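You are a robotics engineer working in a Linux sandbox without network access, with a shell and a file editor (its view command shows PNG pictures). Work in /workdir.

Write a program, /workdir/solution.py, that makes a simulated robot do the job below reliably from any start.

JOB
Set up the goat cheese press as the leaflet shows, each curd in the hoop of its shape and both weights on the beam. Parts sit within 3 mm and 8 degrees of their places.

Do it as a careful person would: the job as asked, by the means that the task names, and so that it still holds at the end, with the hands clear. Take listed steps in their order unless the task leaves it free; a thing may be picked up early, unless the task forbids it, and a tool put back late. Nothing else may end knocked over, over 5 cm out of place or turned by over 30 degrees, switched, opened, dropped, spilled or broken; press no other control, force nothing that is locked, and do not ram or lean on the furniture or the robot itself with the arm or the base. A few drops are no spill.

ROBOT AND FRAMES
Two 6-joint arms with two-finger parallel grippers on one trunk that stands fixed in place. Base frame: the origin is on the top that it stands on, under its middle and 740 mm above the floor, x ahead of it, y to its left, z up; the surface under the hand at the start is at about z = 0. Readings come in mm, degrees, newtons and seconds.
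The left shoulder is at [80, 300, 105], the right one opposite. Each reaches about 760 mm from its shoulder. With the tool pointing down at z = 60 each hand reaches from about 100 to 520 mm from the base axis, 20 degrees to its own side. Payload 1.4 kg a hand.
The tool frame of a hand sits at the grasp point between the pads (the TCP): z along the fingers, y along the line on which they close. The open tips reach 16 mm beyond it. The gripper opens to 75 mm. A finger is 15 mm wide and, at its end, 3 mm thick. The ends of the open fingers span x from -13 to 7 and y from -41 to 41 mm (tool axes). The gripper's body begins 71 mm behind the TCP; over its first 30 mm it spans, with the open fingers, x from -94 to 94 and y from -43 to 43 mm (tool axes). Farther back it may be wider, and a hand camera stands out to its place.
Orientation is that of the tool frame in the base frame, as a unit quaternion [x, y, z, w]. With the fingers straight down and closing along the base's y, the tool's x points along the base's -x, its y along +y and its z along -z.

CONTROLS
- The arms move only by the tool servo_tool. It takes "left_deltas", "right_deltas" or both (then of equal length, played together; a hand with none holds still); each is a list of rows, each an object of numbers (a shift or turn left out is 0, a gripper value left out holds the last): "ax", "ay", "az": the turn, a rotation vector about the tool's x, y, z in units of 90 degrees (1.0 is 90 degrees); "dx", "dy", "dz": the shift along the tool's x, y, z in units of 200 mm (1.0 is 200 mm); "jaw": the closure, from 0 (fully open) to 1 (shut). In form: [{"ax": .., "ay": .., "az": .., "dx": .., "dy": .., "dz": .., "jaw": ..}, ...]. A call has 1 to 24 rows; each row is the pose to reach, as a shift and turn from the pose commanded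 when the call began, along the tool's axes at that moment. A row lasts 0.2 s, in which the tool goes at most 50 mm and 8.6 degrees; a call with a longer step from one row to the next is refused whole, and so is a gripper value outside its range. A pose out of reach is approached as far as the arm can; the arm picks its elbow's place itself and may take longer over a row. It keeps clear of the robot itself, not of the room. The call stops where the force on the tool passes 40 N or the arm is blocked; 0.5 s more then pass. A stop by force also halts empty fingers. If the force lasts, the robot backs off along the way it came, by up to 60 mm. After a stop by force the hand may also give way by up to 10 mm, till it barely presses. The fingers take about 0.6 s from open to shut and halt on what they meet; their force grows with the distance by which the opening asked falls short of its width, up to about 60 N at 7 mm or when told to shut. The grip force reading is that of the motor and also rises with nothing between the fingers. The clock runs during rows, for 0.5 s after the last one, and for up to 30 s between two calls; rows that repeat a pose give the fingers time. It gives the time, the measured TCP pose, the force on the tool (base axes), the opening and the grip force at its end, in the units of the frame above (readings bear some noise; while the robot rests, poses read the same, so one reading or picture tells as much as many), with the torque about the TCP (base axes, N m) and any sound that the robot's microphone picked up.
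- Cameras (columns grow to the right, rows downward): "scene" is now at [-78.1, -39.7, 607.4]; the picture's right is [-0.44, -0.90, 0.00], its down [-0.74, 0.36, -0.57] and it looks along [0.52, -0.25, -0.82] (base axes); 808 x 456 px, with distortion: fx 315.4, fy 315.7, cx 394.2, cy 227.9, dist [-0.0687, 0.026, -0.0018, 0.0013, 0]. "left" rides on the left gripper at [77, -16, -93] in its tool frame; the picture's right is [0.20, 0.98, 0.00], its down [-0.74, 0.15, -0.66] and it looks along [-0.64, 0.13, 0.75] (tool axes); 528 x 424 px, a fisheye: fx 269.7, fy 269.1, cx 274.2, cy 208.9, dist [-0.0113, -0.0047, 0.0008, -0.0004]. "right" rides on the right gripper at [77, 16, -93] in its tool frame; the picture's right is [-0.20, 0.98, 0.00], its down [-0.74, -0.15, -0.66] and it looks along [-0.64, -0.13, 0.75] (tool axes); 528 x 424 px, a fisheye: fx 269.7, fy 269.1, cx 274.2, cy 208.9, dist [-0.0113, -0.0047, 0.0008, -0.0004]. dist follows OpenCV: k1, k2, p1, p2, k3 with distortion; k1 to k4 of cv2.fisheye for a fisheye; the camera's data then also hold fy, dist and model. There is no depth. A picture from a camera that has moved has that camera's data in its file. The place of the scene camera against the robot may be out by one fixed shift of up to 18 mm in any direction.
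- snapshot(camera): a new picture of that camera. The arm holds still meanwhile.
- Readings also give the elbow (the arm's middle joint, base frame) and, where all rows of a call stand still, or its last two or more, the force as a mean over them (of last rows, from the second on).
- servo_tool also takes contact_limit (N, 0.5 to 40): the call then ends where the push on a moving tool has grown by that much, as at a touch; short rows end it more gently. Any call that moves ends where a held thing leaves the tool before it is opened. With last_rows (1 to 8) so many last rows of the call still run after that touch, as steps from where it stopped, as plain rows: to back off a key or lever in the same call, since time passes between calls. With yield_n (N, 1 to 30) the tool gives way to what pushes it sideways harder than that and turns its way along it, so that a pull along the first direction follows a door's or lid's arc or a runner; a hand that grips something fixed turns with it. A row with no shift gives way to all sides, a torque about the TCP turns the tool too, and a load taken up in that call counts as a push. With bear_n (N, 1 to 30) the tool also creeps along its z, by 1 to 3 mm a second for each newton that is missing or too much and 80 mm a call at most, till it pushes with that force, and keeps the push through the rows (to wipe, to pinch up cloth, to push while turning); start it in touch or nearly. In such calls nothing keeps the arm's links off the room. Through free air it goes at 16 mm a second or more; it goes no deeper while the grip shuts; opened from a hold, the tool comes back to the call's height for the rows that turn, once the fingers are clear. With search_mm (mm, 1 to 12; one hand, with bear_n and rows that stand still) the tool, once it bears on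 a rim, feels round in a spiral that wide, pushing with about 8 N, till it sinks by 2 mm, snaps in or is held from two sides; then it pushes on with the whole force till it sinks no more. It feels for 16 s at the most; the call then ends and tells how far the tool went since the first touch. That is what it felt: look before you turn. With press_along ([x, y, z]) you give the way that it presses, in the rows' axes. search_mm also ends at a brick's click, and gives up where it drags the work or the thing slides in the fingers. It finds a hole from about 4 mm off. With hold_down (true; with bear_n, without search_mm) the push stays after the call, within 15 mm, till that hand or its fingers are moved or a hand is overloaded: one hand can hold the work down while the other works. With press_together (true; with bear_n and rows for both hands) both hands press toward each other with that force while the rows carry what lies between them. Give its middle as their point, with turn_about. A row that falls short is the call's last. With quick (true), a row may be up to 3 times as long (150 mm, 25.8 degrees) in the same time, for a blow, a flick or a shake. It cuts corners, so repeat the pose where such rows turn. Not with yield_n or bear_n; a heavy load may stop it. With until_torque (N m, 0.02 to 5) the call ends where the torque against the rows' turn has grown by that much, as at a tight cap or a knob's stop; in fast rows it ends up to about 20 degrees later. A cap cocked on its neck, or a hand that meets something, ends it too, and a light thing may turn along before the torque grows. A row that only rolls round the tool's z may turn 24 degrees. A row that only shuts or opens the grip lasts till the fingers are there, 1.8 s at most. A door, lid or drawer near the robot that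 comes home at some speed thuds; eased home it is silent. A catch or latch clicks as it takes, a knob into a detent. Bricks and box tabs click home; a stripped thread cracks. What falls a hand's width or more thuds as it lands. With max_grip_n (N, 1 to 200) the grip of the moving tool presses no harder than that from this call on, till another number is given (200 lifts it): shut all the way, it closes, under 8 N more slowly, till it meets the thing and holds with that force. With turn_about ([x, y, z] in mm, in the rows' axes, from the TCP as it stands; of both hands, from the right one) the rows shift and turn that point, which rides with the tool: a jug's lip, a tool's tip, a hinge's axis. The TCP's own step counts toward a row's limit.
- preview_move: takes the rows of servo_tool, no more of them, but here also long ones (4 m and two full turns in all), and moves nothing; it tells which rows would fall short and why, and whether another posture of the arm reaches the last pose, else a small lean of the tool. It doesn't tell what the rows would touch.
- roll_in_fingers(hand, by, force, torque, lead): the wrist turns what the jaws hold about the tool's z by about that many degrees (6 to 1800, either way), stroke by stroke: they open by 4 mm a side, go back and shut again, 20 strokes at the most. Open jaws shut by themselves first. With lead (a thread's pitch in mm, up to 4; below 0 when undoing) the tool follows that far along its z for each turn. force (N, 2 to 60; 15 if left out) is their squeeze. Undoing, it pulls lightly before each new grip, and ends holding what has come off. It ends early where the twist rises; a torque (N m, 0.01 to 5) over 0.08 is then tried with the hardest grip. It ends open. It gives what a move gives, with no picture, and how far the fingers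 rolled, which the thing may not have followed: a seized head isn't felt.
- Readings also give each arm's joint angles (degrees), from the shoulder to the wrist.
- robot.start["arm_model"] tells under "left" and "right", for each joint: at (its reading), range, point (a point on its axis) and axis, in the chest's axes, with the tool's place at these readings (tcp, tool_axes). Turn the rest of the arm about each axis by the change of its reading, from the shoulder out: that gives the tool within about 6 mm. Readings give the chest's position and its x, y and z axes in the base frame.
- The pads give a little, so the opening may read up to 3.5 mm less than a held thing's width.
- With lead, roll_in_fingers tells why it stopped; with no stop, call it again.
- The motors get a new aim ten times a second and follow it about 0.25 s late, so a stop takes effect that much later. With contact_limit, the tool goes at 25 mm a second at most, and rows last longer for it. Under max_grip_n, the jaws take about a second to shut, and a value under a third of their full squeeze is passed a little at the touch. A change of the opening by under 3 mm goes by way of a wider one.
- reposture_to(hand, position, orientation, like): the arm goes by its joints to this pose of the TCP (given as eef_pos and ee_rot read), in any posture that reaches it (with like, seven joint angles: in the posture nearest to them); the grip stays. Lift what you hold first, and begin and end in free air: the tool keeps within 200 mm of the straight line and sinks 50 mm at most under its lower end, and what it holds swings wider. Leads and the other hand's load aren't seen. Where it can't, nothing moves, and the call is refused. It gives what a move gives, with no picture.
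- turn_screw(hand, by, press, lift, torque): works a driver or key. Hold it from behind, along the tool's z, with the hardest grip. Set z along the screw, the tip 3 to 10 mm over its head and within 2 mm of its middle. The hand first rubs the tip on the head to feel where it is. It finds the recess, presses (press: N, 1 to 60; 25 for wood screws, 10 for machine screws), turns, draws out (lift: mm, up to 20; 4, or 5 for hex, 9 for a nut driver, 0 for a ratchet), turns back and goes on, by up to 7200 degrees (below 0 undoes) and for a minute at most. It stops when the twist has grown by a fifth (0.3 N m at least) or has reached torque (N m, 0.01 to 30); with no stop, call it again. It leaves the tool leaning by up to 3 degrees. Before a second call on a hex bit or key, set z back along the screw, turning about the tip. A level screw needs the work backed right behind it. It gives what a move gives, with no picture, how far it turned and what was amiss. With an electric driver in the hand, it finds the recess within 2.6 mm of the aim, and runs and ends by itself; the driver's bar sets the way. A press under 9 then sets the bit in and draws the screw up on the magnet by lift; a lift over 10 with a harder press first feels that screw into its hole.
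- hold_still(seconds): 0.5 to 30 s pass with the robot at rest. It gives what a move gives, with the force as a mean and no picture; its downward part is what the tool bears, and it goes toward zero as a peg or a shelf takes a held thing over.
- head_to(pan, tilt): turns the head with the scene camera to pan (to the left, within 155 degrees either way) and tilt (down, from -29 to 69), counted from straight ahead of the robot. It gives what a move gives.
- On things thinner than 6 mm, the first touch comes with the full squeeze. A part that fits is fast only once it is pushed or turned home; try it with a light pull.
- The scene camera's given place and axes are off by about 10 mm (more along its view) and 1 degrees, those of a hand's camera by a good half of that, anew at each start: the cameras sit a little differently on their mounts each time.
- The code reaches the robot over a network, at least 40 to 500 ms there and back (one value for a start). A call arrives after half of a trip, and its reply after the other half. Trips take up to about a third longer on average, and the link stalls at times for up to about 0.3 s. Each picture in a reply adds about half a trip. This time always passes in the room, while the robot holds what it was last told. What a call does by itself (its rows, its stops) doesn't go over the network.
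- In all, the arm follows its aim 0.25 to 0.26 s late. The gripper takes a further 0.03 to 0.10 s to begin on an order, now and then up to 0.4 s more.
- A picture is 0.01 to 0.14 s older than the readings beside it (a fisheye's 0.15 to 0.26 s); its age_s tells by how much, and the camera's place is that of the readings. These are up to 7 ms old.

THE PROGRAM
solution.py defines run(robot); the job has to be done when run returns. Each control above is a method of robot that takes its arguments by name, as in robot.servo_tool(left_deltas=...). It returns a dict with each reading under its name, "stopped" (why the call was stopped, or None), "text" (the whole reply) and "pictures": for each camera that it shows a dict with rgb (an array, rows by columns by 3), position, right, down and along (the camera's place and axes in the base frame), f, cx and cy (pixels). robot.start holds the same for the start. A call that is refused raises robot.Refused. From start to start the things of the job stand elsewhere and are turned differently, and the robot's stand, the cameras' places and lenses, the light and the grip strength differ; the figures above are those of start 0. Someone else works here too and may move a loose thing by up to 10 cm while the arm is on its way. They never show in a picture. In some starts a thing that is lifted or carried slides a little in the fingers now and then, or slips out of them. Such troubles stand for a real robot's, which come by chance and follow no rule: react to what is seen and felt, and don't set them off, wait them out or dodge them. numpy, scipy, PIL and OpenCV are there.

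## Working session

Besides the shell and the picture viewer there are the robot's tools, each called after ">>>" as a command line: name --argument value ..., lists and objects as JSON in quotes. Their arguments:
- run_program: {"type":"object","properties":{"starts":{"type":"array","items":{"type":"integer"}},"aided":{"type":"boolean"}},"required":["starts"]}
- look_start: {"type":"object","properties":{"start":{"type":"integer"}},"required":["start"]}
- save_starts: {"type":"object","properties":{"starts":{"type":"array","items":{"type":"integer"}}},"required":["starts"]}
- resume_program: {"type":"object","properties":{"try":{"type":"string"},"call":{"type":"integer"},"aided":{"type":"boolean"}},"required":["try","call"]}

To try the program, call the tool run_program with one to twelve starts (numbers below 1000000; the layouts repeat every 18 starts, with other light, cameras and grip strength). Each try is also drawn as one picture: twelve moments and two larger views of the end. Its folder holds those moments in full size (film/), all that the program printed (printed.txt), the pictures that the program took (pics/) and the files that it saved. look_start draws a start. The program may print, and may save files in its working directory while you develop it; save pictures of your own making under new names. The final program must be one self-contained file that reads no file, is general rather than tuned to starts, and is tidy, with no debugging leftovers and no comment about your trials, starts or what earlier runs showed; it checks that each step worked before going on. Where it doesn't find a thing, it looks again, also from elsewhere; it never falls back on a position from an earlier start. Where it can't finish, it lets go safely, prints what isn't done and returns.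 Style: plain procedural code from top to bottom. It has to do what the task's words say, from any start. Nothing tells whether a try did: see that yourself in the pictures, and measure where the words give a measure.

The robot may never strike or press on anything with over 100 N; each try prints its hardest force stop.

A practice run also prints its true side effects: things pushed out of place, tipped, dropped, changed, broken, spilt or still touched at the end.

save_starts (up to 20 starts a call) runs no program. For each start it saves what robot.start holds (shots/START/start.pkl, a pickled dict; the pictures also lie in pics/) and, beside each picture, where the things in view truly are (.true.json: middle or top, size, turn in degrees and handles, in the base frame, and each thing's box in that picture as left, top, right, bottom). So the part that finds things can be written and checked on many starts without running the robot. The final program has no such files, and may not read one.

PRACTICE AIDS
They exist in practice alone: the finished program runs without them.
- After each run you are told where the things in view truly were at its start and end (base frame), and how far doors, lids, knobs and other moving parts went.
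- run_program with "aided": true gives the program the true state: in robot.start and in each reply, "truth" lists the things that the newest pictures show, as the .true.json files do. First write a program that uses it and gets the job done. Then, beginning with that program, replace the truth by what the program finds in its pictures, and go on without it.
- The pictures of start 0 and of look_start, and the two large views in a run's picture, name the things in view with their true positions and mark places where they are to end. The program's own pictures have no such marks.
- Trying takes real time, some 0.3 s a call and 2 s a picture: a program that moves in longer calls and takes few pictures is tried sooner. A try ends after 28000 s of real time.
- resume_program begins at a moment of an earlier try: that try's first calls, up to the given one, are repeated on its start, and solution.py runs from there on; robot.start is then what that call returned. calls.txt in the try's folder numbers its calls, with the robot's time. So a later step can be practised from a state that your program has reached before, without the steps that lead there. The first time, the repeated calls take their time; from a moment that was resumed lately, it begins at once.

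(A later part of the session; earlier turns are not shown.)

```bash
cd /workdir; cat dev/p3_plan.py
```

```text
from p2_see import *


# ---------------------------------------------------------------- room and reach

def hand_pose(position, heading, tilt):
    """The tool with level closing line, its camera side away from the heading and its fingers tilted to it."""
    heading, tilt = np.broadcast_arrays(heading, tilt)
    return pose(turn(heading[..., None] * UP) @ turn(tilt[..., None] * [0, -1, 0]) @ TOOL_DOWN, position)


def gaps_to_things(W, points, radii, but, steep):
    """Distances of balls from the table and the things on it. Height above a thing counts steep times."""
    gaps = (points[:, 2] - radii) * steep
    for name, T in W['poses'].items():
        if name == W['held'] or name in but:
            continue
        model, local = MODELS[name], carry(inverse(T), points)
        near = np.flatnonzero((np.hypot(*local[:, :2].T) < model['radius'] + 45 + radii)
                              & (local[:, 2] < model['height'] + 45 + radii))
        for solid in model['solids']:
            out = local[near] @ solid['planes'][:, :3].T + solid['planes'][:, 3] + 0.4
            side, over = out[:, :-2].max(1), out[:, -2:].max(1)
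            if solid['hole'] is not None:
                side = np.maximum(side, 0.4 - (local[near] @ solid['hole'][:, :3].T + solid['hole'][:, 3]).max(1))
            gap = np.hypot(np.maximum(side, 0), np.maximum(over, 0)) + np.minimum(np.maximum(side, over), 0)
            gaps[near] = np.minimum(gaps[near], np.maximum(gap - radii[near], (over - radii[near]) * steep))
    return gaps


def gaps_to_segment(points, a, b):
    along = np.clip(((points - a) * (b - a)).sum(-1) / ((b - a) ** 2).sum(-1), 0, 1)
    return np.linalg.norm(points - a - along[..., None] * (b - a), axis=-1)


def clearance(W, tools, opening, but=(), steep=1, load=None):
    """How far hand, forearm and load keep from all things and from the robot, for each tool pose."""
    balls = gripper_balls(opening)
    hand = carry(tools, balls[:, :3])
    shoulder, elbow, joint, wrist = np.moveaxis(forward(W['arm'], joints_for(W['arm'], tools)[0])[1], 1, 0)
    own = np.minimum.reduce([gaps_to_segment(hand, W['arm']['foot'], W['arm']['foot'] + UP * 100) - 48,
                             gaps_to_segment(hand, shoulder[:, None], elbow[:, None]) - 36,
                             np.hypot(hand[..., 0], hand[..., 1]) - 45]) - balls[:, 3]
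    points = [hand, np.stack([joint, wrist] + [joint + (elbow - joint) * k for k in (0.2, 0.4, 0.6)], 1)]
    radii = [balls[:, 3], np.full(5, 36)]
    if load is not None:
        points.append(carry(tools, load))
        radii.append(np.zeros(len(load)))
        own = np.hstack([own, gaps_to_segment(points[-1], W['arm']['foot'], W['arm']['foot'] + UP * 100) - 48])
    points, radii = np.concatenate(points, 1), np.tile(np.concatenate(radii), len(tools))
    gaps = gaps_to_things(W, points.reshape(-1, 3), radii, but, steep).reshape(len(tools), -1)
    return np.minimum(gaps.min(1), own.min(1))


def load_points(W):
    return carry(W['poses'][W['held']], MODELS[W['held']]['skin']) if W['held'] else None


def leaned_to_reach(W, tools, room=2.5 * DEG, pivot=np.zeros(3), axis=None):
    """Tool poses leaned outward as little as brings them within reach, and the leans (inf: no lean does).

    They turn about a pivot in the tool frame, round the given axis or else square to the way out."""
    tools, leaned = tools.copy(), np.full(len(tools), np.inf)
    axes = np.cross(unit((tools[:, :3, 3] - W['arm']['foot']) * [1, 1, 0]), UP)
    axes = axes if axis is None else np.sign(axes @ axis)[:, None] * axis
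    for leans in np.split(np.r_[0:10:0.5, 10:61] * DEG, [1, 26]):
        todo = np.flatnonzero(np.isinf(leaned))
        if len(todo):
            turns = turn((axes[todo, None] * leans[:, None]).reshape(-1, 3)).reshape(len(todo), -1, 3, 3)
            about = (tools[todo] @ pose(np.eye(3), pivot))[:, None]
            tries = pose(turns @ about[..., :3, :3], about[..., :3, 3]) @ pose(np.eye(3), -pivot)
            fits = joints_to_read(W, tries)[1] > np.broadcast_to(room, len(tools))[todo, None]
            tools[todo] = tries[np.arange(len(todo)), fits.argmax(1)]
            leaned[todo] = np.where(fits.any(1), leans[fits.argmax(1)], np.inf)
    return tools, leaned


# ---------------------------------------------------------------- ways

def polar(W, T):
    """A tool pose as radius, bearing and height round the arm's foot, and three angles from straight down."""
    x, y, _ = T[:3, 3] - W['arm']['foot']
    bearing = np.arctan2(y, x)
    angles = Rotation.from_matrix(turn(-bearing * UP) @ T[:3, :3] @ TOOL_DOWN).as_euler('ZYX')
    return np.r_[np.hypot(x, y), bearing, T[2, 3], angles]


def from_polar(W, c):
    axes = turn(c[..., 1:2] * UP) @ Rotation.from_euler('ZYX', c[..., 3:]).as_matrix() @ TOOL_DOWN
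    place = np.stack([c[..., 0] * np.cos(c[..., 1]), c[..., 0] * np.sin(c[..., 1]), c[..., 2]], -1)
    return pose(axes, place + W['arm']['foot'])


def leg_length(a, b):
    return np.linalg.norm((b - a) * [1, (a[0] + b[0]) / 2, 1, 130, 130, 130])


def try_way(W, keys, opening, margin):
    """The poses along a way through key points, their clearance, and by how much it beats the margin."""
    legs = [np.linspace(a, b, int(leg_length(a, b) / 12) + 2)[1:] for a, b in zip(keys, keys[1:])]
    tools = from_polar(W, np.vstack([keys[:1]] + legs))
    gone = np.r_[0, np.cumsum(np.linalg.norm(np.diff(tools[:, :3, 3], axis=0), axis=1))]
    rooms = joints_to_read(W, tools[[0, -1]])[1] - 1e-4
    tools, leans = leaned_to_reach(W, tools, np.minimum.reduce(
        [np.full(len(gone), 2.5 * DEG), rooms[0] + gone * 1e-3, rooms[1] + (gone[-1] - gone) * 1e-3]))
    if np.isinf(leans).any():
        return tools, None, -1e3
    gaps = clearance(W, tools, opening, load=load_points(W))
    needed = np.minimum(margin, np.minimum(gaps[0] + 0.15 * gone, gaps[-1] + 0.15 * (gone[-1] - gone)) - 1.5)
    return tools, gaps, (gaps - needed).min()


def plan_way(W, goal, opening):
    """Tool poses and clearances along a free way: low with a load, high without. None if there is none."""
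    a, b = polar(W, tool_pose(W)), polar(W, goal)
    margin, ways = 13 if W['held'] else 18, [(0, [a, b])] if leg_length(a, b) < 70 else []
    low = min(a[2], b[2])
    for height in np.r_[low + np.array([0, 14, 30, 50, 75, 105]), 170, 195, 215] if W['held'] else (110, 150, 190, 215):
        up_a, up_b = (np.r_[c[:2], max(c[2], height), c[3:]] for c in (a, b))
        price = 3 * height if W['held'] else -0.5 * height
        ways.append((price, [a, up_a, up_b, b]))
        for share in (0, 0.25, 0.5, 0.75, 1):
            for radius in (150, 190, 240, 300, 360, 420):
                via = np.r_[radius, a[1] + (b[1] - a[1]) * share, height, a[3:] + (b[3:] - a[3:]) * share]
                ways.append((price + 40, [a, up_a, via, up_b, b]))
        for radius in (170, 300, 360, 420):
            ways.append((price + 80, [a, up_a, np.r_[radius, up_a[1], height, up_a[3:]],
                                      np.r_[radius, up_b[1], height, up_b[3:]], up_b, b]))
        for side in (-125, 125) if W['held'] else ():
            beside = polar(W, pose(goal[:3, :3], goal[:3, 3] + (goal @ W['poses'][W['held']])[:3, 1] * side))
            beside[2] = up_b[2]
            ways.append((price + 20, [a, up_a, beside, up_b, b]))
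    best = (None, None, 6 - margin)
    for _, keys in sorted(ways, key=lambda way: way[0] + sum(map(leg_length, way[1], way[1][1:]))):
        best = max(best, try_way(W, keys, opening, margin), key=lambda way: way[2])
        if best[2] >= 0:
            break
    return best[:2]


# ---------------------------------------------------------------- grasps

# For each kind of part: how high over its foot the fingertips end, the squeeze in N, the gap
# on each side of it on the way in and on letting go, and how far it goes down into its seat while held.
GRIPS = {'tray': (6.5, 200, 7, 3.5, 8), 'plate': (2.8, 25, 7, 3, 4), 'hoop': (28.0, 20, 7, 3.5, 8),
         'curd': (14.0, 14, 8, 3.5, 12), 'follower': (18.0, 30, 9, 4, 12), 'beam': (2.8, 200, 8, 5, 41),
         'weight': (6.0, 200, 8, 4, 24)}
FINGERTIPS = np.array([(7, 0, 16.5), (-5, 0, 16)])
HOVER = 36.0


def kind_of(name):
    return name.split()[-1]


def holds_of(name):
    """Ways to hold a part: (place along its y, heading, width, height of the fingertips, drawback)."""
    kind, low = kind_of(name), GRIPS[kind_of(name)][0]
    around = np.arange(24) * 15 * DEG
    if kind == 'tray':
        return [(y, heading, 4, low, 0) for y in (-48.3, 48.3) for heading in (0, np.pi)]
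    if kind == 'beam':
        return [(0, heading, 48, low, 0) for heading in (0, np.pi)]
    if kind in ('weight', 'follower'):
        return [(0, heading, 54.7 if kind == 'weight' else 21.8, low, 0) for heading in around]
    a, b = np.array(SHAPES[name.split()[0]][:2]) - 4.3 * (kind == 'curd')
    if not name.startswith('oval'):
        return [(0, heading, 2 * a, low, 0) for heading in (around if name.startswith('round') else around[::6])]
    holds = []
    for heading in around[::6]:
        for skew in (0, -18 * DEG, 18 * DEG):
            width = 2 * np.hypot(a * np.sin(heading + skew), b * np.cos(heading + skew))
            by_boss = kind == 'plate' and width > 60
            holds.append((0, heading + skew, round(width - 8 * by_boss, 1), 8.8 if by_boss else low,
                          7 * (skew != 0) + 3 * (width > 55) + 6 * (width > 65)))
    return holds


def grasps_of(name):
    """Tool poses in a part's frame with the fingers round it, the widths between them and their drawbacks."""
    y, heading, width, low, drawback, tilt = np.array(
        [(*hold, tilt) for hold in holds_of(name) for tilt in range(-20, 51, 5)]).T
    tools = hand_pose(np.zeros(3), heading, tilt * DEG)
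    tools[:, :3, 3] = -np.einsum('nij,nj->ni', tools[:, :3, :3], np.c_[0.5 + tilt / 30, 0 * tilt, 12 + 0 * tilt])
    tools[:, 1, 3] += y
    tools[:, 2, 3] += low - carry(tools, FINGERTIPS)[..., 2].min(1)
    return tools, width, drawback + 0.11 * np.abs(tilt)


def backed_off(tools, height):
    """Tool poses drawn back along the fingers till they have risen by height."""
    return pose(tools[..., :3, :3], tools[..., :3, 3] + tools[..., :3, 2] * height / tools[..., 2, 2:3])


def lifted(tools, height):
    return pose(tools[..., :3, :3], tools[..., :3, 3] + UP * height)


def ease(W, name, stages, opening):
    """How easy it is for the hand to pass through stages of poses; below 0 it can't."""
    _, first, index = np.unique(stages[0].reshape(-1, 16).round(2) + 0.0, axis=0, return_index=True, return_inverse=True)
    stages = [tools[first] for tools in stages]
    room = np.min([joints_to_read(W, tools)[1] for tools in stages], axis=0) / DEG
    scores, fit = np.full(len(room), -99.0), np.flatnonzero(room > 1)
    if len(fit):
        gap = np.min([clearance(W, tools[fit], opening, [name], 4) for tools in stages], axis=0)
        twist = np.abs(joints_for(W['arm'], stages[0][fit])[0][:, 5]) / DEG
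        scores[fit] = np.where(gap > 1.5, 6 * np.log(np.clip(gap, 1, 16)) + 3 * np.log(np.minimum(room[fit], 8))
                               + (120 - twist) / 80, gap - 50)
    return scores[index.ravel()]


def ease_of_setting(W, name, tools, clear, width):
    """How easy it is to set a part down with the tool at these poses, coming from clear above."""
    highest = lifted(tools, (clear + 6) if kind_of(name) != 'beam' else 8)
    opening = min(width + 2 * GRIPS[kind_of(name)][3], 75)
    return ease(W, name, [tools, (tools + highest) / 2, highest, backed_off(tools, 15)], opening)


def choose_grasp(W, name, goals, clear):
    """The best grasp (in the part's frame) and its width for bringing a part to one of some poses, or None."""
    tools, widths, drawbacks = grasps_of(name)
    scores = -drawbacks
    for width in np.unique(widths):
        same = np.flatnonzero(widths == width)
        picks = W['poses'][name] @ tools[same]
        stages = [picks, backed_off(picks, 18), backed_off(picks, HOVER), lifted(picks, 4)]
        taking = ease(W, name, stages, min(width + 2 * GRIPS[kind_of(name)][2], 75))
        scores[same] += np.where(taking > 0, taking, -1e3)
        same = same[taking > 0]
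        if len(same):
            places = (goals[None] @ tools[same, None]).reshape(-1, 4, 4)
            setting = ease_of_setting(W, name, places, clear, width).reshape(len(same), -1).max(1)
            scores[same] += np.where(setting > 0, 1.5 * setting, -1e3)
    best = scores.argmax()
    return (tools[best], widths[best]) if scores[best] > -100 else None


def turned_alike(name, T):
    """All poses in which a part looks as it does at T."""
    period = MODELS[name]['symmetry'] or 15 * DEG
    return T @ pose(turn(np.outer(np.arange(0, 2 * np.pi - 1e-3, period), UP)), np.zeros(3))
```

```bash
cd /workdir; cat dev/p4_job.py; cat dev/dbg.py
```

```text
from p3_plan import *


# ---------------------------------------------------------------- moving and looking

def read_pose(reply, hand='right'):
    return pose(Rotation.from_quat(reply[hand + '_ee_rot']).as_matrix(), reply[hand + '_eef_pos'])


def note_reading(W, reading):
    """Takes in a new reading. The play in the joints is forgotten as the arm moves."""
    moved = step_of(inverse(W['reading']) @ reading)
    keep = np.exp(-np.linalg.norm(moved[:3]) / 60 - np.linalg.norm(moved[3:]) / (15 * DEG) - 0.05)
    W['cov'][PLAY, :] *= keep
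    W['cov'][:, PLAY] *= keep
    W.update(shaken(W, PLAY, PLAY_SPREAD * (1 + 2 * W['load']) * np.sqrt(1 - keep ** 2)),
             play=W['play'] * keep, reading=reading)


def row_to(start, goal):
    step = step_of(inverse(start) @ goal) / np.repeat([200, 90 * DEG], 3)
    return dict(zip(('dx', 'dy', 'dz', 'ax', 'ay', 'az'), step.tolist()))


def servo(W, rows, **options):
    """One call of the right arm. Gives why it was stopped, if it was."""
    reply = W['robot'].servo_tool(right_deltas=rows, **options)
    note_reading(W, read_pose(reply))
    W['opening'], W['force'] = reply['right_opening'], np.array(reply['right_force'])
    return reply['stopped']


def set_jaws(W, opening, squeeze=200):
    return servo(W, [{'jaw': float(np.clip(1 - opening / 75, 0, 1))}] * 2, max_grip_n=squeeze)


def drive(W, tools, paces, **options):
    """Moves through true tool poses from the present one on, at so many mm a row. Gives why it was stopped."""
    q = joints_to_read(W, tools)[0]
    q[0] = joints_for(W['arm'], W['reading'])[0]
    readings = forward(W['arm'], q)[0]
    steps = step_of(inverse(readings[:-1]) @ readings[1:])
    lengths = np.maximum(np.linalg.norm(steps[:, :3], axis=1), np.linalg.norm(steps[:, 3:], axis=1) * 5.5 / DEG)
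    gone = np.cumsum(lengths) - lengths / 2
    paces = np.minimum(np.broadcast_to(paces, len(q))[1:], 7 + 0.7 * np.minimum(gone, lengths.sum() - gone))
    times = np.r_[0, np.cumsum(lengths / paces + 1e-6)]
    ticks = np.linspace(0, times[-1], int(np.ceil(times[-1])) + 1)[1:]
    goals = forward(W['arm'], np.stack([np.interp(np.r_[ticks, ticks[-1]], times, joint) for joint in q.T], -1))[0]
    for some in np.array_split(goals, (len(goals) - 1) // 24 + 1):
        stopped = servo(W, [row_to(W['reading'], goal) for goal in some], **options)
        if stopped:
            return stopped
    return None


def glide(W, goal, pace=10, **options):
    """Moves in a straight line, leaning only where the arm's reach asks for it."""
    start = tool_pose(W)
    step = step_of(inverse(start) @ goal)
    shares = np.linspace(0, 1, int(np.linalg.norm(step[:3]) / 6) + 2)
    return drive(W, leaned_to_reach(W, start @ nudge(shares[:, None] * step), 0.2 * DEG)[0], pace, **options)


def miss(W, goal):
    """How far the tool is from a pose, in mm at a finger's length."""
    step = step_of(inverse(goal) @ tool_pose(W))
    return max(np.linalg.norm(step[:3]), np.linalg.norm(step[3:]) * 60)


def settle(W, goal, within=0.6, **options):
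    """Glides to a pose and makes up for what the soft joints leave of the way."""
    for _ in range(3):
        if miss(W, goal) < within:
            break
        stopped = glide(W, goal, **options)
        if stopped:
            return stopped
    return None


def travel(W, goal):
    """Goes to a pose by a free way. Gives what kept it from that, if anything."""
    tools, gaps = plan_way(W, goal, W['opening'])
    if tools is None:
        return 'no free way'
    ways = unit(np.diff(tools[:, :3, 3], axis=0))
    bends = np.r_[0, np.linalg.norm(np.diff(ways, axis=0), axis=1), 0]
    bends = np.convolve(np.minimum(bends, 1), [0.3, 0.7, 1, 0.7, 0.3])[2:-2]
    paces = np.clip(gaps * 1.6, 12, 26 if W['held'] else 34) / (1 + 1.5 * np.minimum(bends, 1))
    return drive(W, tools, paces)


def take_view(W):
    view = view_of(W['robot'].snapshot(camera='right')['pictures']['right'])
    note_reading(W, view['given'] @ inverse(W['given mount']))
    return view


def look(W, seek=()):
    """Takes a picture, brings all that it shows up to date and seeks the named parts if they are missing.

    Gives the names of the parts that were matched."""
    view = take_view(W)
    state, matches = follow_parts(W, view)
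    standing = [convincing(match) for name, match in matches.items() if match and name != W['held']]
    if sum(standing) < len(standing) / 2:
        other = follow_parts(shaken(W, PLAY, spread(4, 1.2)), view)
        if sum(map(convincing, other[1].values())) > sum(map(convincing, matches.values())) + 1:
            state, matches = other
    W.update(state)
    matched = {name for name, match in matches.items() if convincing(match)}
    for name, match in matches.items():
        if name in matched or match is None or name == 'leaflet':
            continue
        if name == W['held']:
            looser = spread([5, 5, 5], 6)
        elif name in W['seated']:
            looser = spread([1.5, 1.5, 1], 2)
        else:
            looser = spread([6, 6, 0], [0, 0, 8])
        again = match_part(shaken(W, SLOTS[name], looser), view, name)
        if convincing(again) and (again['support'] > SURE_FIT or again['support'] > match['support'] + 0.15):
            W.update(again['state'])
            matched.add(name)
        elif match['support'] < 0.5 and match['share'] > 0.55 and name != W['held'] and name not in W['seated']:
            W['missing'] = W['missing'] | {name}
            seek = [*seek, name]
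    for _ in range(2):
        wanted = [name for name in NAMES if name in seek and not is_known(W, name)]
        W.update(find_parts(W, view, wanted) if wanted else {})
        found = {name for name in wanted if is_known(W, name)}
        matched |= found
        if not found:
            break
    return matched


# Where the hand stands to look over the table: radius, bearing, height and its heading from straight out.
LOOKOUTS = [(300, 0, 205, 0), (290, 42, 205, 0), (210, 62, 195, -20), (200, 20, 195, 75), (200, -20, 195, -75),
            (210, -62, 195, 20), (330, -48, 205, 0), (380, -20, 205, 20), (380, 35, 205, -20), (300, 70, 205, -60),
            (300, -70, 205, 60), (180, 0, 190, 0)]


def lookout(W, place):
    radius, bearing, height, heading = place
    return leaned_to_reach(W, from_polar(W, np.array([[radius, bearing * DEG, height, heading * DEG, 0, 0]])), 5 * DEG)[0][0]


def search(W, names):
    """Looks from place to place till all the named parts are found. Tells whether they are."""
    places = LOOKOUTS
    if len(names) == 1 and names[0] in W['poses']:
        places = sorted(places, key=lambda place: np.linalg.norm(
            carry(lookout(W, place), np.array([[-60, 0, 160]]))[0, :2] - W['poses'][names[0]][:2, 3]))
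    for place in places:
        if all(is_known(W, name) for name in names):
            break
        if not travel(W, lookout(W, place)):
            look(W, names)
    return all(is_known(W, name) for name in names)


def start_up(robot):
    """Parks the left arm, finds how the camera sits on the right hand and raises that hand."""
    start = robot.start
    view = view_of(start['pictures']['right'])
    deviations = np.r_[CAL_SPREAD, PLAY_SPREAD, np.zeros(6 * len(NAMES))]
    W = dict(robot=robot, arm=read_arm(start), reading=read_pose(start), opening=start['right_opening'],
             cal=CAL_MEAN, play=np.zeros(6), cov=np.diag(deviations ** 2), load=0.0,
             poses={}, missing=set(), seated=set(), held=None)
    W['given mount'] = inverse(W['reading']) @ view['given']
    W['mount'], support = fit_mount(W, view)

    left = read_pose(start, 'left')
    step = step_of(inverse(left) @ hand_pose(np.array([340, 320, 240]), 0.0, 25 * DEG))
    count = int(max(np.linalg.norm(step[:3]) / 25, np.linalg.norm(step[3:]) / (5 * DEG))) + 1
    robot.servo_tool(left_deltas=[row_to(np.eye(4), nudge(step * (i + 1) / count)) for i in range(count)])

    here = polar(W, tool_pose(W))
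    glide(W, lookout(W, (here[0], here[1] / DEG, 205, here[3] / DEG)), 20)
    mount, other = fit_mount(W, take_view(W))
    W['mount'] = mount if other > support else W['mount']
    return W


# ---------------------------------------------------------------- the seats

PLATE_TOP, HOOP_FOOT, HOOP_HEIGHT, CURD_HEIGHT, FOLLOWER_HEIGHT, RING_HEIGHT = 15.0, 7.2, 50.0, 30.0, 40.0, 3.5
STACK = {'plate': 0.0, 'hoop': HOOP_FOOT, 'curd': PLATE_TOP, 'follower': PLATE_TOP + CURD_HEIGHT}
BEAM_FOOT = SLAB_TOP + TRAY_FLOOR + STACK['follower'] + FOLLOWER_HEIGHT


def level(T):
    return upright(*T[:3, 3], yaw_of(T))


def seat_of(W, name):
    """The pose in which a part belongs, going by the part that holds it in place."""
    kind, base = kind_of(name), level(W['poses']['base'])
    if kind == 'tray':
        return base @ upright(0, 0, SLAB_TOP, 0 if base[1, 0] < 0 else np.pi)
    if kind == 'beam':
        return base @ upright(0, 0, BEAM_FOOT)
    if kind == 'weight':
        beam = level(W['poses']['beam'])
        return beam @ upright(PEG_PLACE * np.sign(beam[1, 0]) * (1 if name.startswith('first') else -1), 0, 16)
    shape, tray = name.split()[0], level(W['poses']['tray'])
    seat = upright(*carry(tray, np.array([[RING_PLACES[shape], 0, 0]]))[0, :2],
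                   base[2, 3] + SLAB_TOP + TRAY_FLOOR + STACK[kind], yaw_of(tray))
    if kind == 'plate':
        return seat
    holder = W['poses'][shape + (' plate' if kind == 'hoop' else ' hoop')]
    off = seat[:2, 3] - holder[:2, 3]
    period = MODELS[name]['symmetry']
    twist = wrap(yaw_of(holder) - yaw_of(seat), period) if period else 0
    return upright(*(holder[:2, 3] + off * min(1, 0.4 / np.linalg.norm(off))), seat[2, 3], yaw_of(seat) + twist)


def seat_error(W, name):
    """How far a part is from its seat: sideways and in height (mm), in tilt and in turn (degrees)."""
    T, seat, period = part_pose(W, name), seat_of(W, name), MODELS[name]['symmetry']
    return np.array([np.linalg.norm(T[:2, 3] - seat[:2, 3]), T[2, 3] - seat[2, 3], tilt_of(T) / DEG,
                     wrap(yaw_of(T) - yaw_of(seat), period) / DEG if period else 0])


def is_seated(W, name):
    return (np.abs(seat_error(W, name)) < [2.8, 2.2, 3.5, 6.5]).all()


def letting_go_pose(W, name, in_hand):
    """The seat, raised as far as the fingertips need to stay clear of a hoop's rim or a ring of the tray."""
    seat, kind = seat_of(W, name), kind_of(name)
    if kind not in ('plate', 'curd', 'follower'):
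        return seat
    rim = RING_HEIGHT if kind == 'plate' else HOOP_FOOT + HOOP_HEIGHT + 2 - STACK[kind]
    return raised(seat, max(0, rim - carry(inverse(in_hand), FINGERTIPS)[:, 2].min()))


def seat_goals(W, name, in_hand=None):
    """All poses in which a part may be let go over its seat."""
    in_hand = inverse(grasps_of(name)[0][4]) if in_hand is None else in_hand
    goal = letting_go_pose(W, name, in_hand)
    return goal[None] if name == 'tray' else turned_alike(name, goal)


def resting_goals(W, name):
    """Free places within easy reach where a part can be put down to be taken up anew."""
    here, radius = part_pose(W, name)[:2, 3], MODELS[name]['radius']
    others = [other for other in W['poses'] if other != name]
    spots = []
    if kind_of(name) == 'curd' and is_known(W, 'board'):
        spots = carry(W['poses']['board'], np.array([(x, 0, BOARD_TOP) for x in (-80, 0, 80)]))
        gaps = gaps_to_things(W, spots + UP * 15, np.zeros(3), [name, 'board'], 9)
        spots = list(spots[(gaps > radius + 20) & (np.linalg.norm(spots[:, :2] - here, axis=1) > 40)])
    table = from_polar(W, np.array([(r, a * DEG, 0, 0, 0, 0) for r in range(140, 440, 30) for a in range(-72, 66, 6)]))[:, :3, 3]
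    table = table[gaps_to_things(W, table + UP * 12, np.zeros(len(table)), [name], 99) > min(radius + 14, 44)]
    spots += list(table[np.argsort(np.linalg.norm(table[:, :2] - here, axis=1))][:24:3])
    return np.array([upright(*spot, yaw) for spot in spots for yaw in np.arange(12) * 30 * DEG])


# ---------------------------------------------------------------- taking and setting down

def release(W, width, gap, deviations):
    """Opens the fingers a little; the part that they held now stands by itself."""
    name = W['held']
    W.update(with_part(W, name, part_pose(W, name), deviations), held=None, load=0.0)
    set_jaws(W, width + 2 * gap)


def lose(W):
    """The part has left the fingers and has to be found again."""
    name = W['held']
    T = part_pose(W, name)
    W.update(with_part(W, name, upright(*T[:2, 3], 0, yaw_of(T)), FREE), held=None, load=0.0)
    W['missing'] = W['missing'] | {name}
    set_jaws(W, 75)


def still_held(W):
    return W['opening'] > W['width'] - max(2.5, W['width'] / 4)


def pick_up(W, name):
    """Takes a part and lifts it a little. Tells whether it is in the hand."""
    _, squeeze, gap, _, depth = GRIPS[kind_of(name)]
    for _ in range(4):
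        chosen = choose_grasp(W, name, seat_goals(W, name), depth) or choose_grasp(W, name, resting_goals(W, name), 0)
        if chosen is None:
            print(f'No way to take the {name} where it is.')
            return False
        (grasp, width), planned = chosen, W['poses'][name]
        opening = min(width + 2 * gap, 75)
        if abs(W['opening'] - opening) > 2:
            set_jaws(W, opening)
        if travel(W, backed_off(planned @ grasp, HOVER)):
            return False
        seen = name in look(W, [name])
        if not is_known(W, name):
            return False
        moved = step_of(inverse(planned) @ W['poses'][name])
        if MODELS[name]['symmetry'] == 0:
            W['poses'][name] = W['poses'][name] @ upright(0, 0, 0, -moved[5])
        elif abs(moved[5]) > 6 * DEG:
            continue
        if np.linalg.norm(moved[:3]) < 9:
            break
    else:
        return False

    settle(W, backed_off(W['poses'][name] @ grasp, HOVER), 2.5)
    planned = W['poses'][name]
    stopped = glide(W, backed_off(planned @ grasp, 3), contact_limit=18)
    look(W, [name])
    if stopped or not is_known(W, name) or np.linalg.norm((W['poses'][name] - planned)[:3, 3]) > 5:
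        glide(W, backed_off(tool_pose(W), HOVER))
        return False
    settle(W, W['poses'][name] @ grasp, 0.7)
    in_hand = inverse(tool_pose(W)) @ W['poses'][name]
    set_jaws(W, 0, squeeze)
    if not width - 5 < W['opening'] < width + 3 or W['opening'] < 1:
        set_jaws(W, opening)
        W.update(shaken(W, SLOTS[name], spread([3, 3, 0], [0, 0, 6])))
        glide(W, backed_off(tool_pose(W), HOVER))
        return False

    in_hand[1, 3] = inverse(grasp)[1, 3]
    W['seated'].discard(name)
    W.update(with_part(W, name, in_hand, spread(1.2, [2, 2, 3])), held=name, load=MODELS[name]['mass'],
             width=W['opening'])
    ground = part_pose(W, name)[2, 3]
    glide(W, lifted(tool_pose(W), depth + 8) if ground > SLAB_TOP - 3 else backed_off(tool_pose(W), 14))
    if still_held(W):
        look(W)
        return True
    lose(W)
    return False


def tool_for(W, goal):
    """The tool pose that gives the held part a pose, leaned a little where that is out of reach."""
    in_hand = W['poses'][W['held']]
    axis = goal[:3, 0] if W['held'] == 'beam' else None
    return leaned_to_reach(W, (goal @ inverse(in_hand))[None], 1.0 * DEG, in_hand[:3, 3], axis)[0][0]


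def nearest_alike(name, goal, T):
    """Of the poses that look like goal, the one that is turned least from T."""
    period = MODELS[name]['symmetry']
    twist = yaw_of(T) - yaw_of(goal)
    return goal @ upright(0, 0, 0, twist - wrap(twist, period) if period else twist)


def set_in_seat(W, name, planned):
    """Lines the held part up over its seat, lowers it and lets go. Tells whether it came to that."""
    _, _, _, gap, depth = GRIPS[kind_of(name)]

    def goal(height):
        return raised(nearest_alike(name, letting_go_pose(W, name, W['poses'][name]), planned), height)
    if travel(W, tool_for(W, goal(depth + 10))) or not still_held(W):
        return False
    for _ in range(3):
        W.update(shaken(W, SLOTS[name], spread(0.5, 0.7)))
        for height in (depth + 10, *[depth + 3] * 4):
            look(W)
            off = part_pose(W, name)[:3, 3] - goal(depth + 3)[:3, 3]
            if height < depth + 5 and np.hypot(*off[:2]) < 0.6 and miss(W, tool_for(W, goal(depth + 3))) < 1.5:
                break
            if np.hypot(*off[:2]) > 5:
                settle(W, tool_for(W, goal(max(depth + 3 + off[2], depth + 10))), 2)
            settle(W, tool_for(W, goal(depth + 3)), 0.4)
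            if not still_held(W):
                return False
        heights = np.linspace(depth + 3, -0.5, int(depth / 4) + 2)
        stopped = drive(W, np.array([tool_for(W, goal(height)) for height in heights]), 5, contact_limit=18)
        W.update(shaken(shaken(W, PLAY, spread(1.5, 0.5)), SLOTS[name], spread(1, 1.5)))
        look(W)
        if part_pose(W, name)[2, 3] - goal(0)[2, 3] < min(2.5, depth / 2):
            break
        glide(W, tool_for(W, goal(depth + 8)))
    else:
        return False
    drop = goal(0)[2, 3] - seat_of(W, name)[2, 3]
    release(W, W['width'], gap, spread([1, 1, 2], 2))
    W['poses'][name] = level(raised(W['poses'][name], -drop))
    W['seated'].add(name)
    return True


def set_aside(W, name):
    """Puts the held part down on a free place."""
    goals = resting_goals(W, name)
    scores = ease_of_setting(W, name, goals @ inverse(W['poses'][name]), 8, W['width'])
    goal = goals[(scores - np.linalg.norm(goals[:, :2, 3] - W['arm']['foot'][:2], axis=1) / 60).argmax()]
    travel(W, tool_for(W, raised(goal, 16)))
    if not still_held(W):
        return
    look(W)
    glide(W, tool_for(W, raised(goal, -0.5)), 5, contact_limit=18)
    release(W, W['width'], GRIPS[kind_of(name)][2], FREE * [0.04, 0.04, 1, 1, 1, 0.2])
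    W['poses'][name] = upright(*W['poses'][name][:2, 3], goal[2, 3], yaw_of(W['poses'][name]))


def withdraw(W):
    """Draws the open fingers back from a part."""
    tool = tool_pose(W)
    ways = [np.array([move(tool, height) for height in (10, 20, 30, 42)]) for move in (backed_off, lifted)]
    glide(W, max(ways, key=lambda way: clearance(W, leaned_to_reach(W, way)[0], W['opening'])[1:].min())[-1], 12)


def put_in_place(W, name):
    """Brings one part to its seat, trying again where it slips, moves or sits wrongly."""
    for _ in range(8):
        if not search(W, [name]) or not search(W, ['base']):
            return False
        if not pick_up(W, name):
            continue
        goals = seat_goals(W, name, W['poses'][name])
        scores = ease_of_setting(W, name, goals @ inverse(W['poses'][name]), GRIPS[kind_of(name)][4], W['width'])
        if not (scores.max() > 0 and set_in_seat(W, name, goals[scores.argmax()])) and still_held(W):
            set_aside(W, name)
        if W['held']:
            lose(W)
        withdraw(W)
        seen = name in look(W, [name])
        if name in W['seated'] and is_seated(W, name):
            return True
    return False


STEPS = (['tray'] + [f'{shape} {kind}' for kind in STACK for shape in ('square', 'round', 'oval')]
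         + ['beam', 'first weight', 'second weight'])


def run(robot):
    W = start_up(robot)
    search(W, NAMES)
    for i, name in enumerate(STEPS):
        if not put_in_place(W, name):
            print('Not done:', ', '.join(STEPS[i:]))
            break
    travel(W, lookout(W, LOOKOUTS[1]))
"""dev wrapper: logs calls, pickles states and pictures"""
import os,time,pickle,traceback,functools
import p4_job as J
from p4_job import *
from t_see import short,err,TN
LOG=open('dbg.txt','w',buffering=1); G=dict(n=0,pic=0,truth={},t0=time.time(),t=0)
def say(*a): print(*a,file=LOG)
def f(a,d=1): return '['+' '.join(f'{x:.{d}f}' for x in np.ravel(a))+']'
def dump(W): return {k:v for k,v in W.items() if k!='robot'}
class Proxy:
    def __init__(s,r): s.r=r; s.start=r.start; s.Refused=r.Refused
    def __getattr__(s,k):
        def call(**kw):
            out=getattr(s.r,k)(**kw); G['n']+=1; G['t']=out.get('t',G['t'])
            if out.get('truth'): G['truth']=out['truth']
            if k=='snapshot': G['last']=out['pictures'].get('right')
            elif 'right_deltas' in kw:
                rows=kw['right_deltas']; r=rows[-1]; o={a:b for a,b in kw.items() if a!='right_deltas'}
                say(f"  #{G['n']} t{G['t']:.0f} {len(rows)}r {np.linalg.norm([r.get(a,0)*200 for a in('dx','dy','dz')]):.1f}mm",r.get('jaw',''),o or '','->',f(out['right_eef_pos']),'F',f(out['right_force']),'op',out['right_opening'],out['right_gripper_force'],'STOP '+str(out['stopped']) if out['stopped'] else '',*[l for l in out['text'].split('\n') if any(w in l.lower() for w in('sound','short','heard','thud','click'))])
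            return out
        return call
def wrap_(name,after=None):
    fn=getattr(J,name)
    @functools.wraps(fn)
    def g(W,*a,**k):
        if after is None: say(f"{name} {a[0] if a and isinstance(a[0],str) else ''} (call {G['n']}, real {time.time()-G['t0']:.0f}s)")
        if name=='put_in_place': pickle.dump(dump(W),open(f"state_{G['n']}.pkl",'wb'))
        pre=pickle.dumps(dump(W)) if name=='look' else None
        out=fn(W,*a,**k)
        if after: after(W,out,pre,a)
        else: say(f"{name} -> {out}")
        return out
    setattr(J,name,g)
_fp=J.follow_parts
def fp(W,view):
    out=_fp(W,view); G['ms']=out[1]; return out
J.follow_parts=fp
def after_look(W,out,pre,a):
    G['pic']+=1; pickle.dump(dict(pre=pickle.loads(pre),post=dump(W),pic=G['last'],truth=G['truth'],args=a),open(f"look_{G['pic']:03d}.pkl",'wb'))
    s=' '.join(f"{short(n)}{'' if convincing(m) else '+' if n in out else '!'}{m['support']*100:.0f}/{m['surprise']:.0f}" for n,m in G['ms'].items() if m)
    new=[short(n) for n in out if n not in G['ms']]
    say(f" L{G['pic']} {s}",'new '+','.join(new) if new else '','MISSING '+str(W['missing']) if W['missing'] else '','play',f(W['play'][:3]),f"tool {f(tool_pose(W)[:3,3])}")
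    n=G.get('name')
    if n and is_known(W,n) and is_known(W,'base') and (W['held'] or n in W['seated']):
        T=part_pose(W,n); S=J.seat_of(W,n); s=f"    {short(n)} vs seat {f(T[:3,3]-S[:3,3])} {f(J.seat_error(W,n)[2:])}"
        if W['held']: s+=f" inhand {f(W['poses'][n][:3,3])} {f(turn_of(W['poses'][n][:3,:3]@G['R0'].T)/DEG) if 'R0' in G else ''}"; G.setdefault('R0',W['poses'][n][:3,:3])
        e,b=err(W,n,G['truth']) if G['truth'] else None,err(W,'base',G['truth']) if G['truth'] else None
        if e is not None: t=min([t for t in G['truth'] if t['name']==TN[n]],key=lambda t:np.linalg.norm(T[:2,3]-t['centre'][:2])); s+=f" | truth z {t['foot_top_z']} tilt {t['tilt']} err {f(e-(b if b is not None else 0))}"
        say(s)
    if not W['held']: G.pop('R0',None)
wrap_('look',after_look)
for n in ('put_in_place','pick_up','set_in_seat','set_aside','lose','travel'): wrap_(n)
_pp=J.put_in_place
def pp(W,name):
    G['name']=name; out=_pp(W,name); print(name,out,f(J.seat_error(W,name)),f"call {G['n']}"); return out
J.put_in_place=pp
def guarded(fn,robot):
    try: fn(Proxy(robot))
    except Exception: say(traceback.format_exc()); print(traceback.format_exc()[-700:])
    print('real',round(time.time()-G['t0']),'sim',G['t'],'calls',G['n'],'looks',G['pic'])
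```

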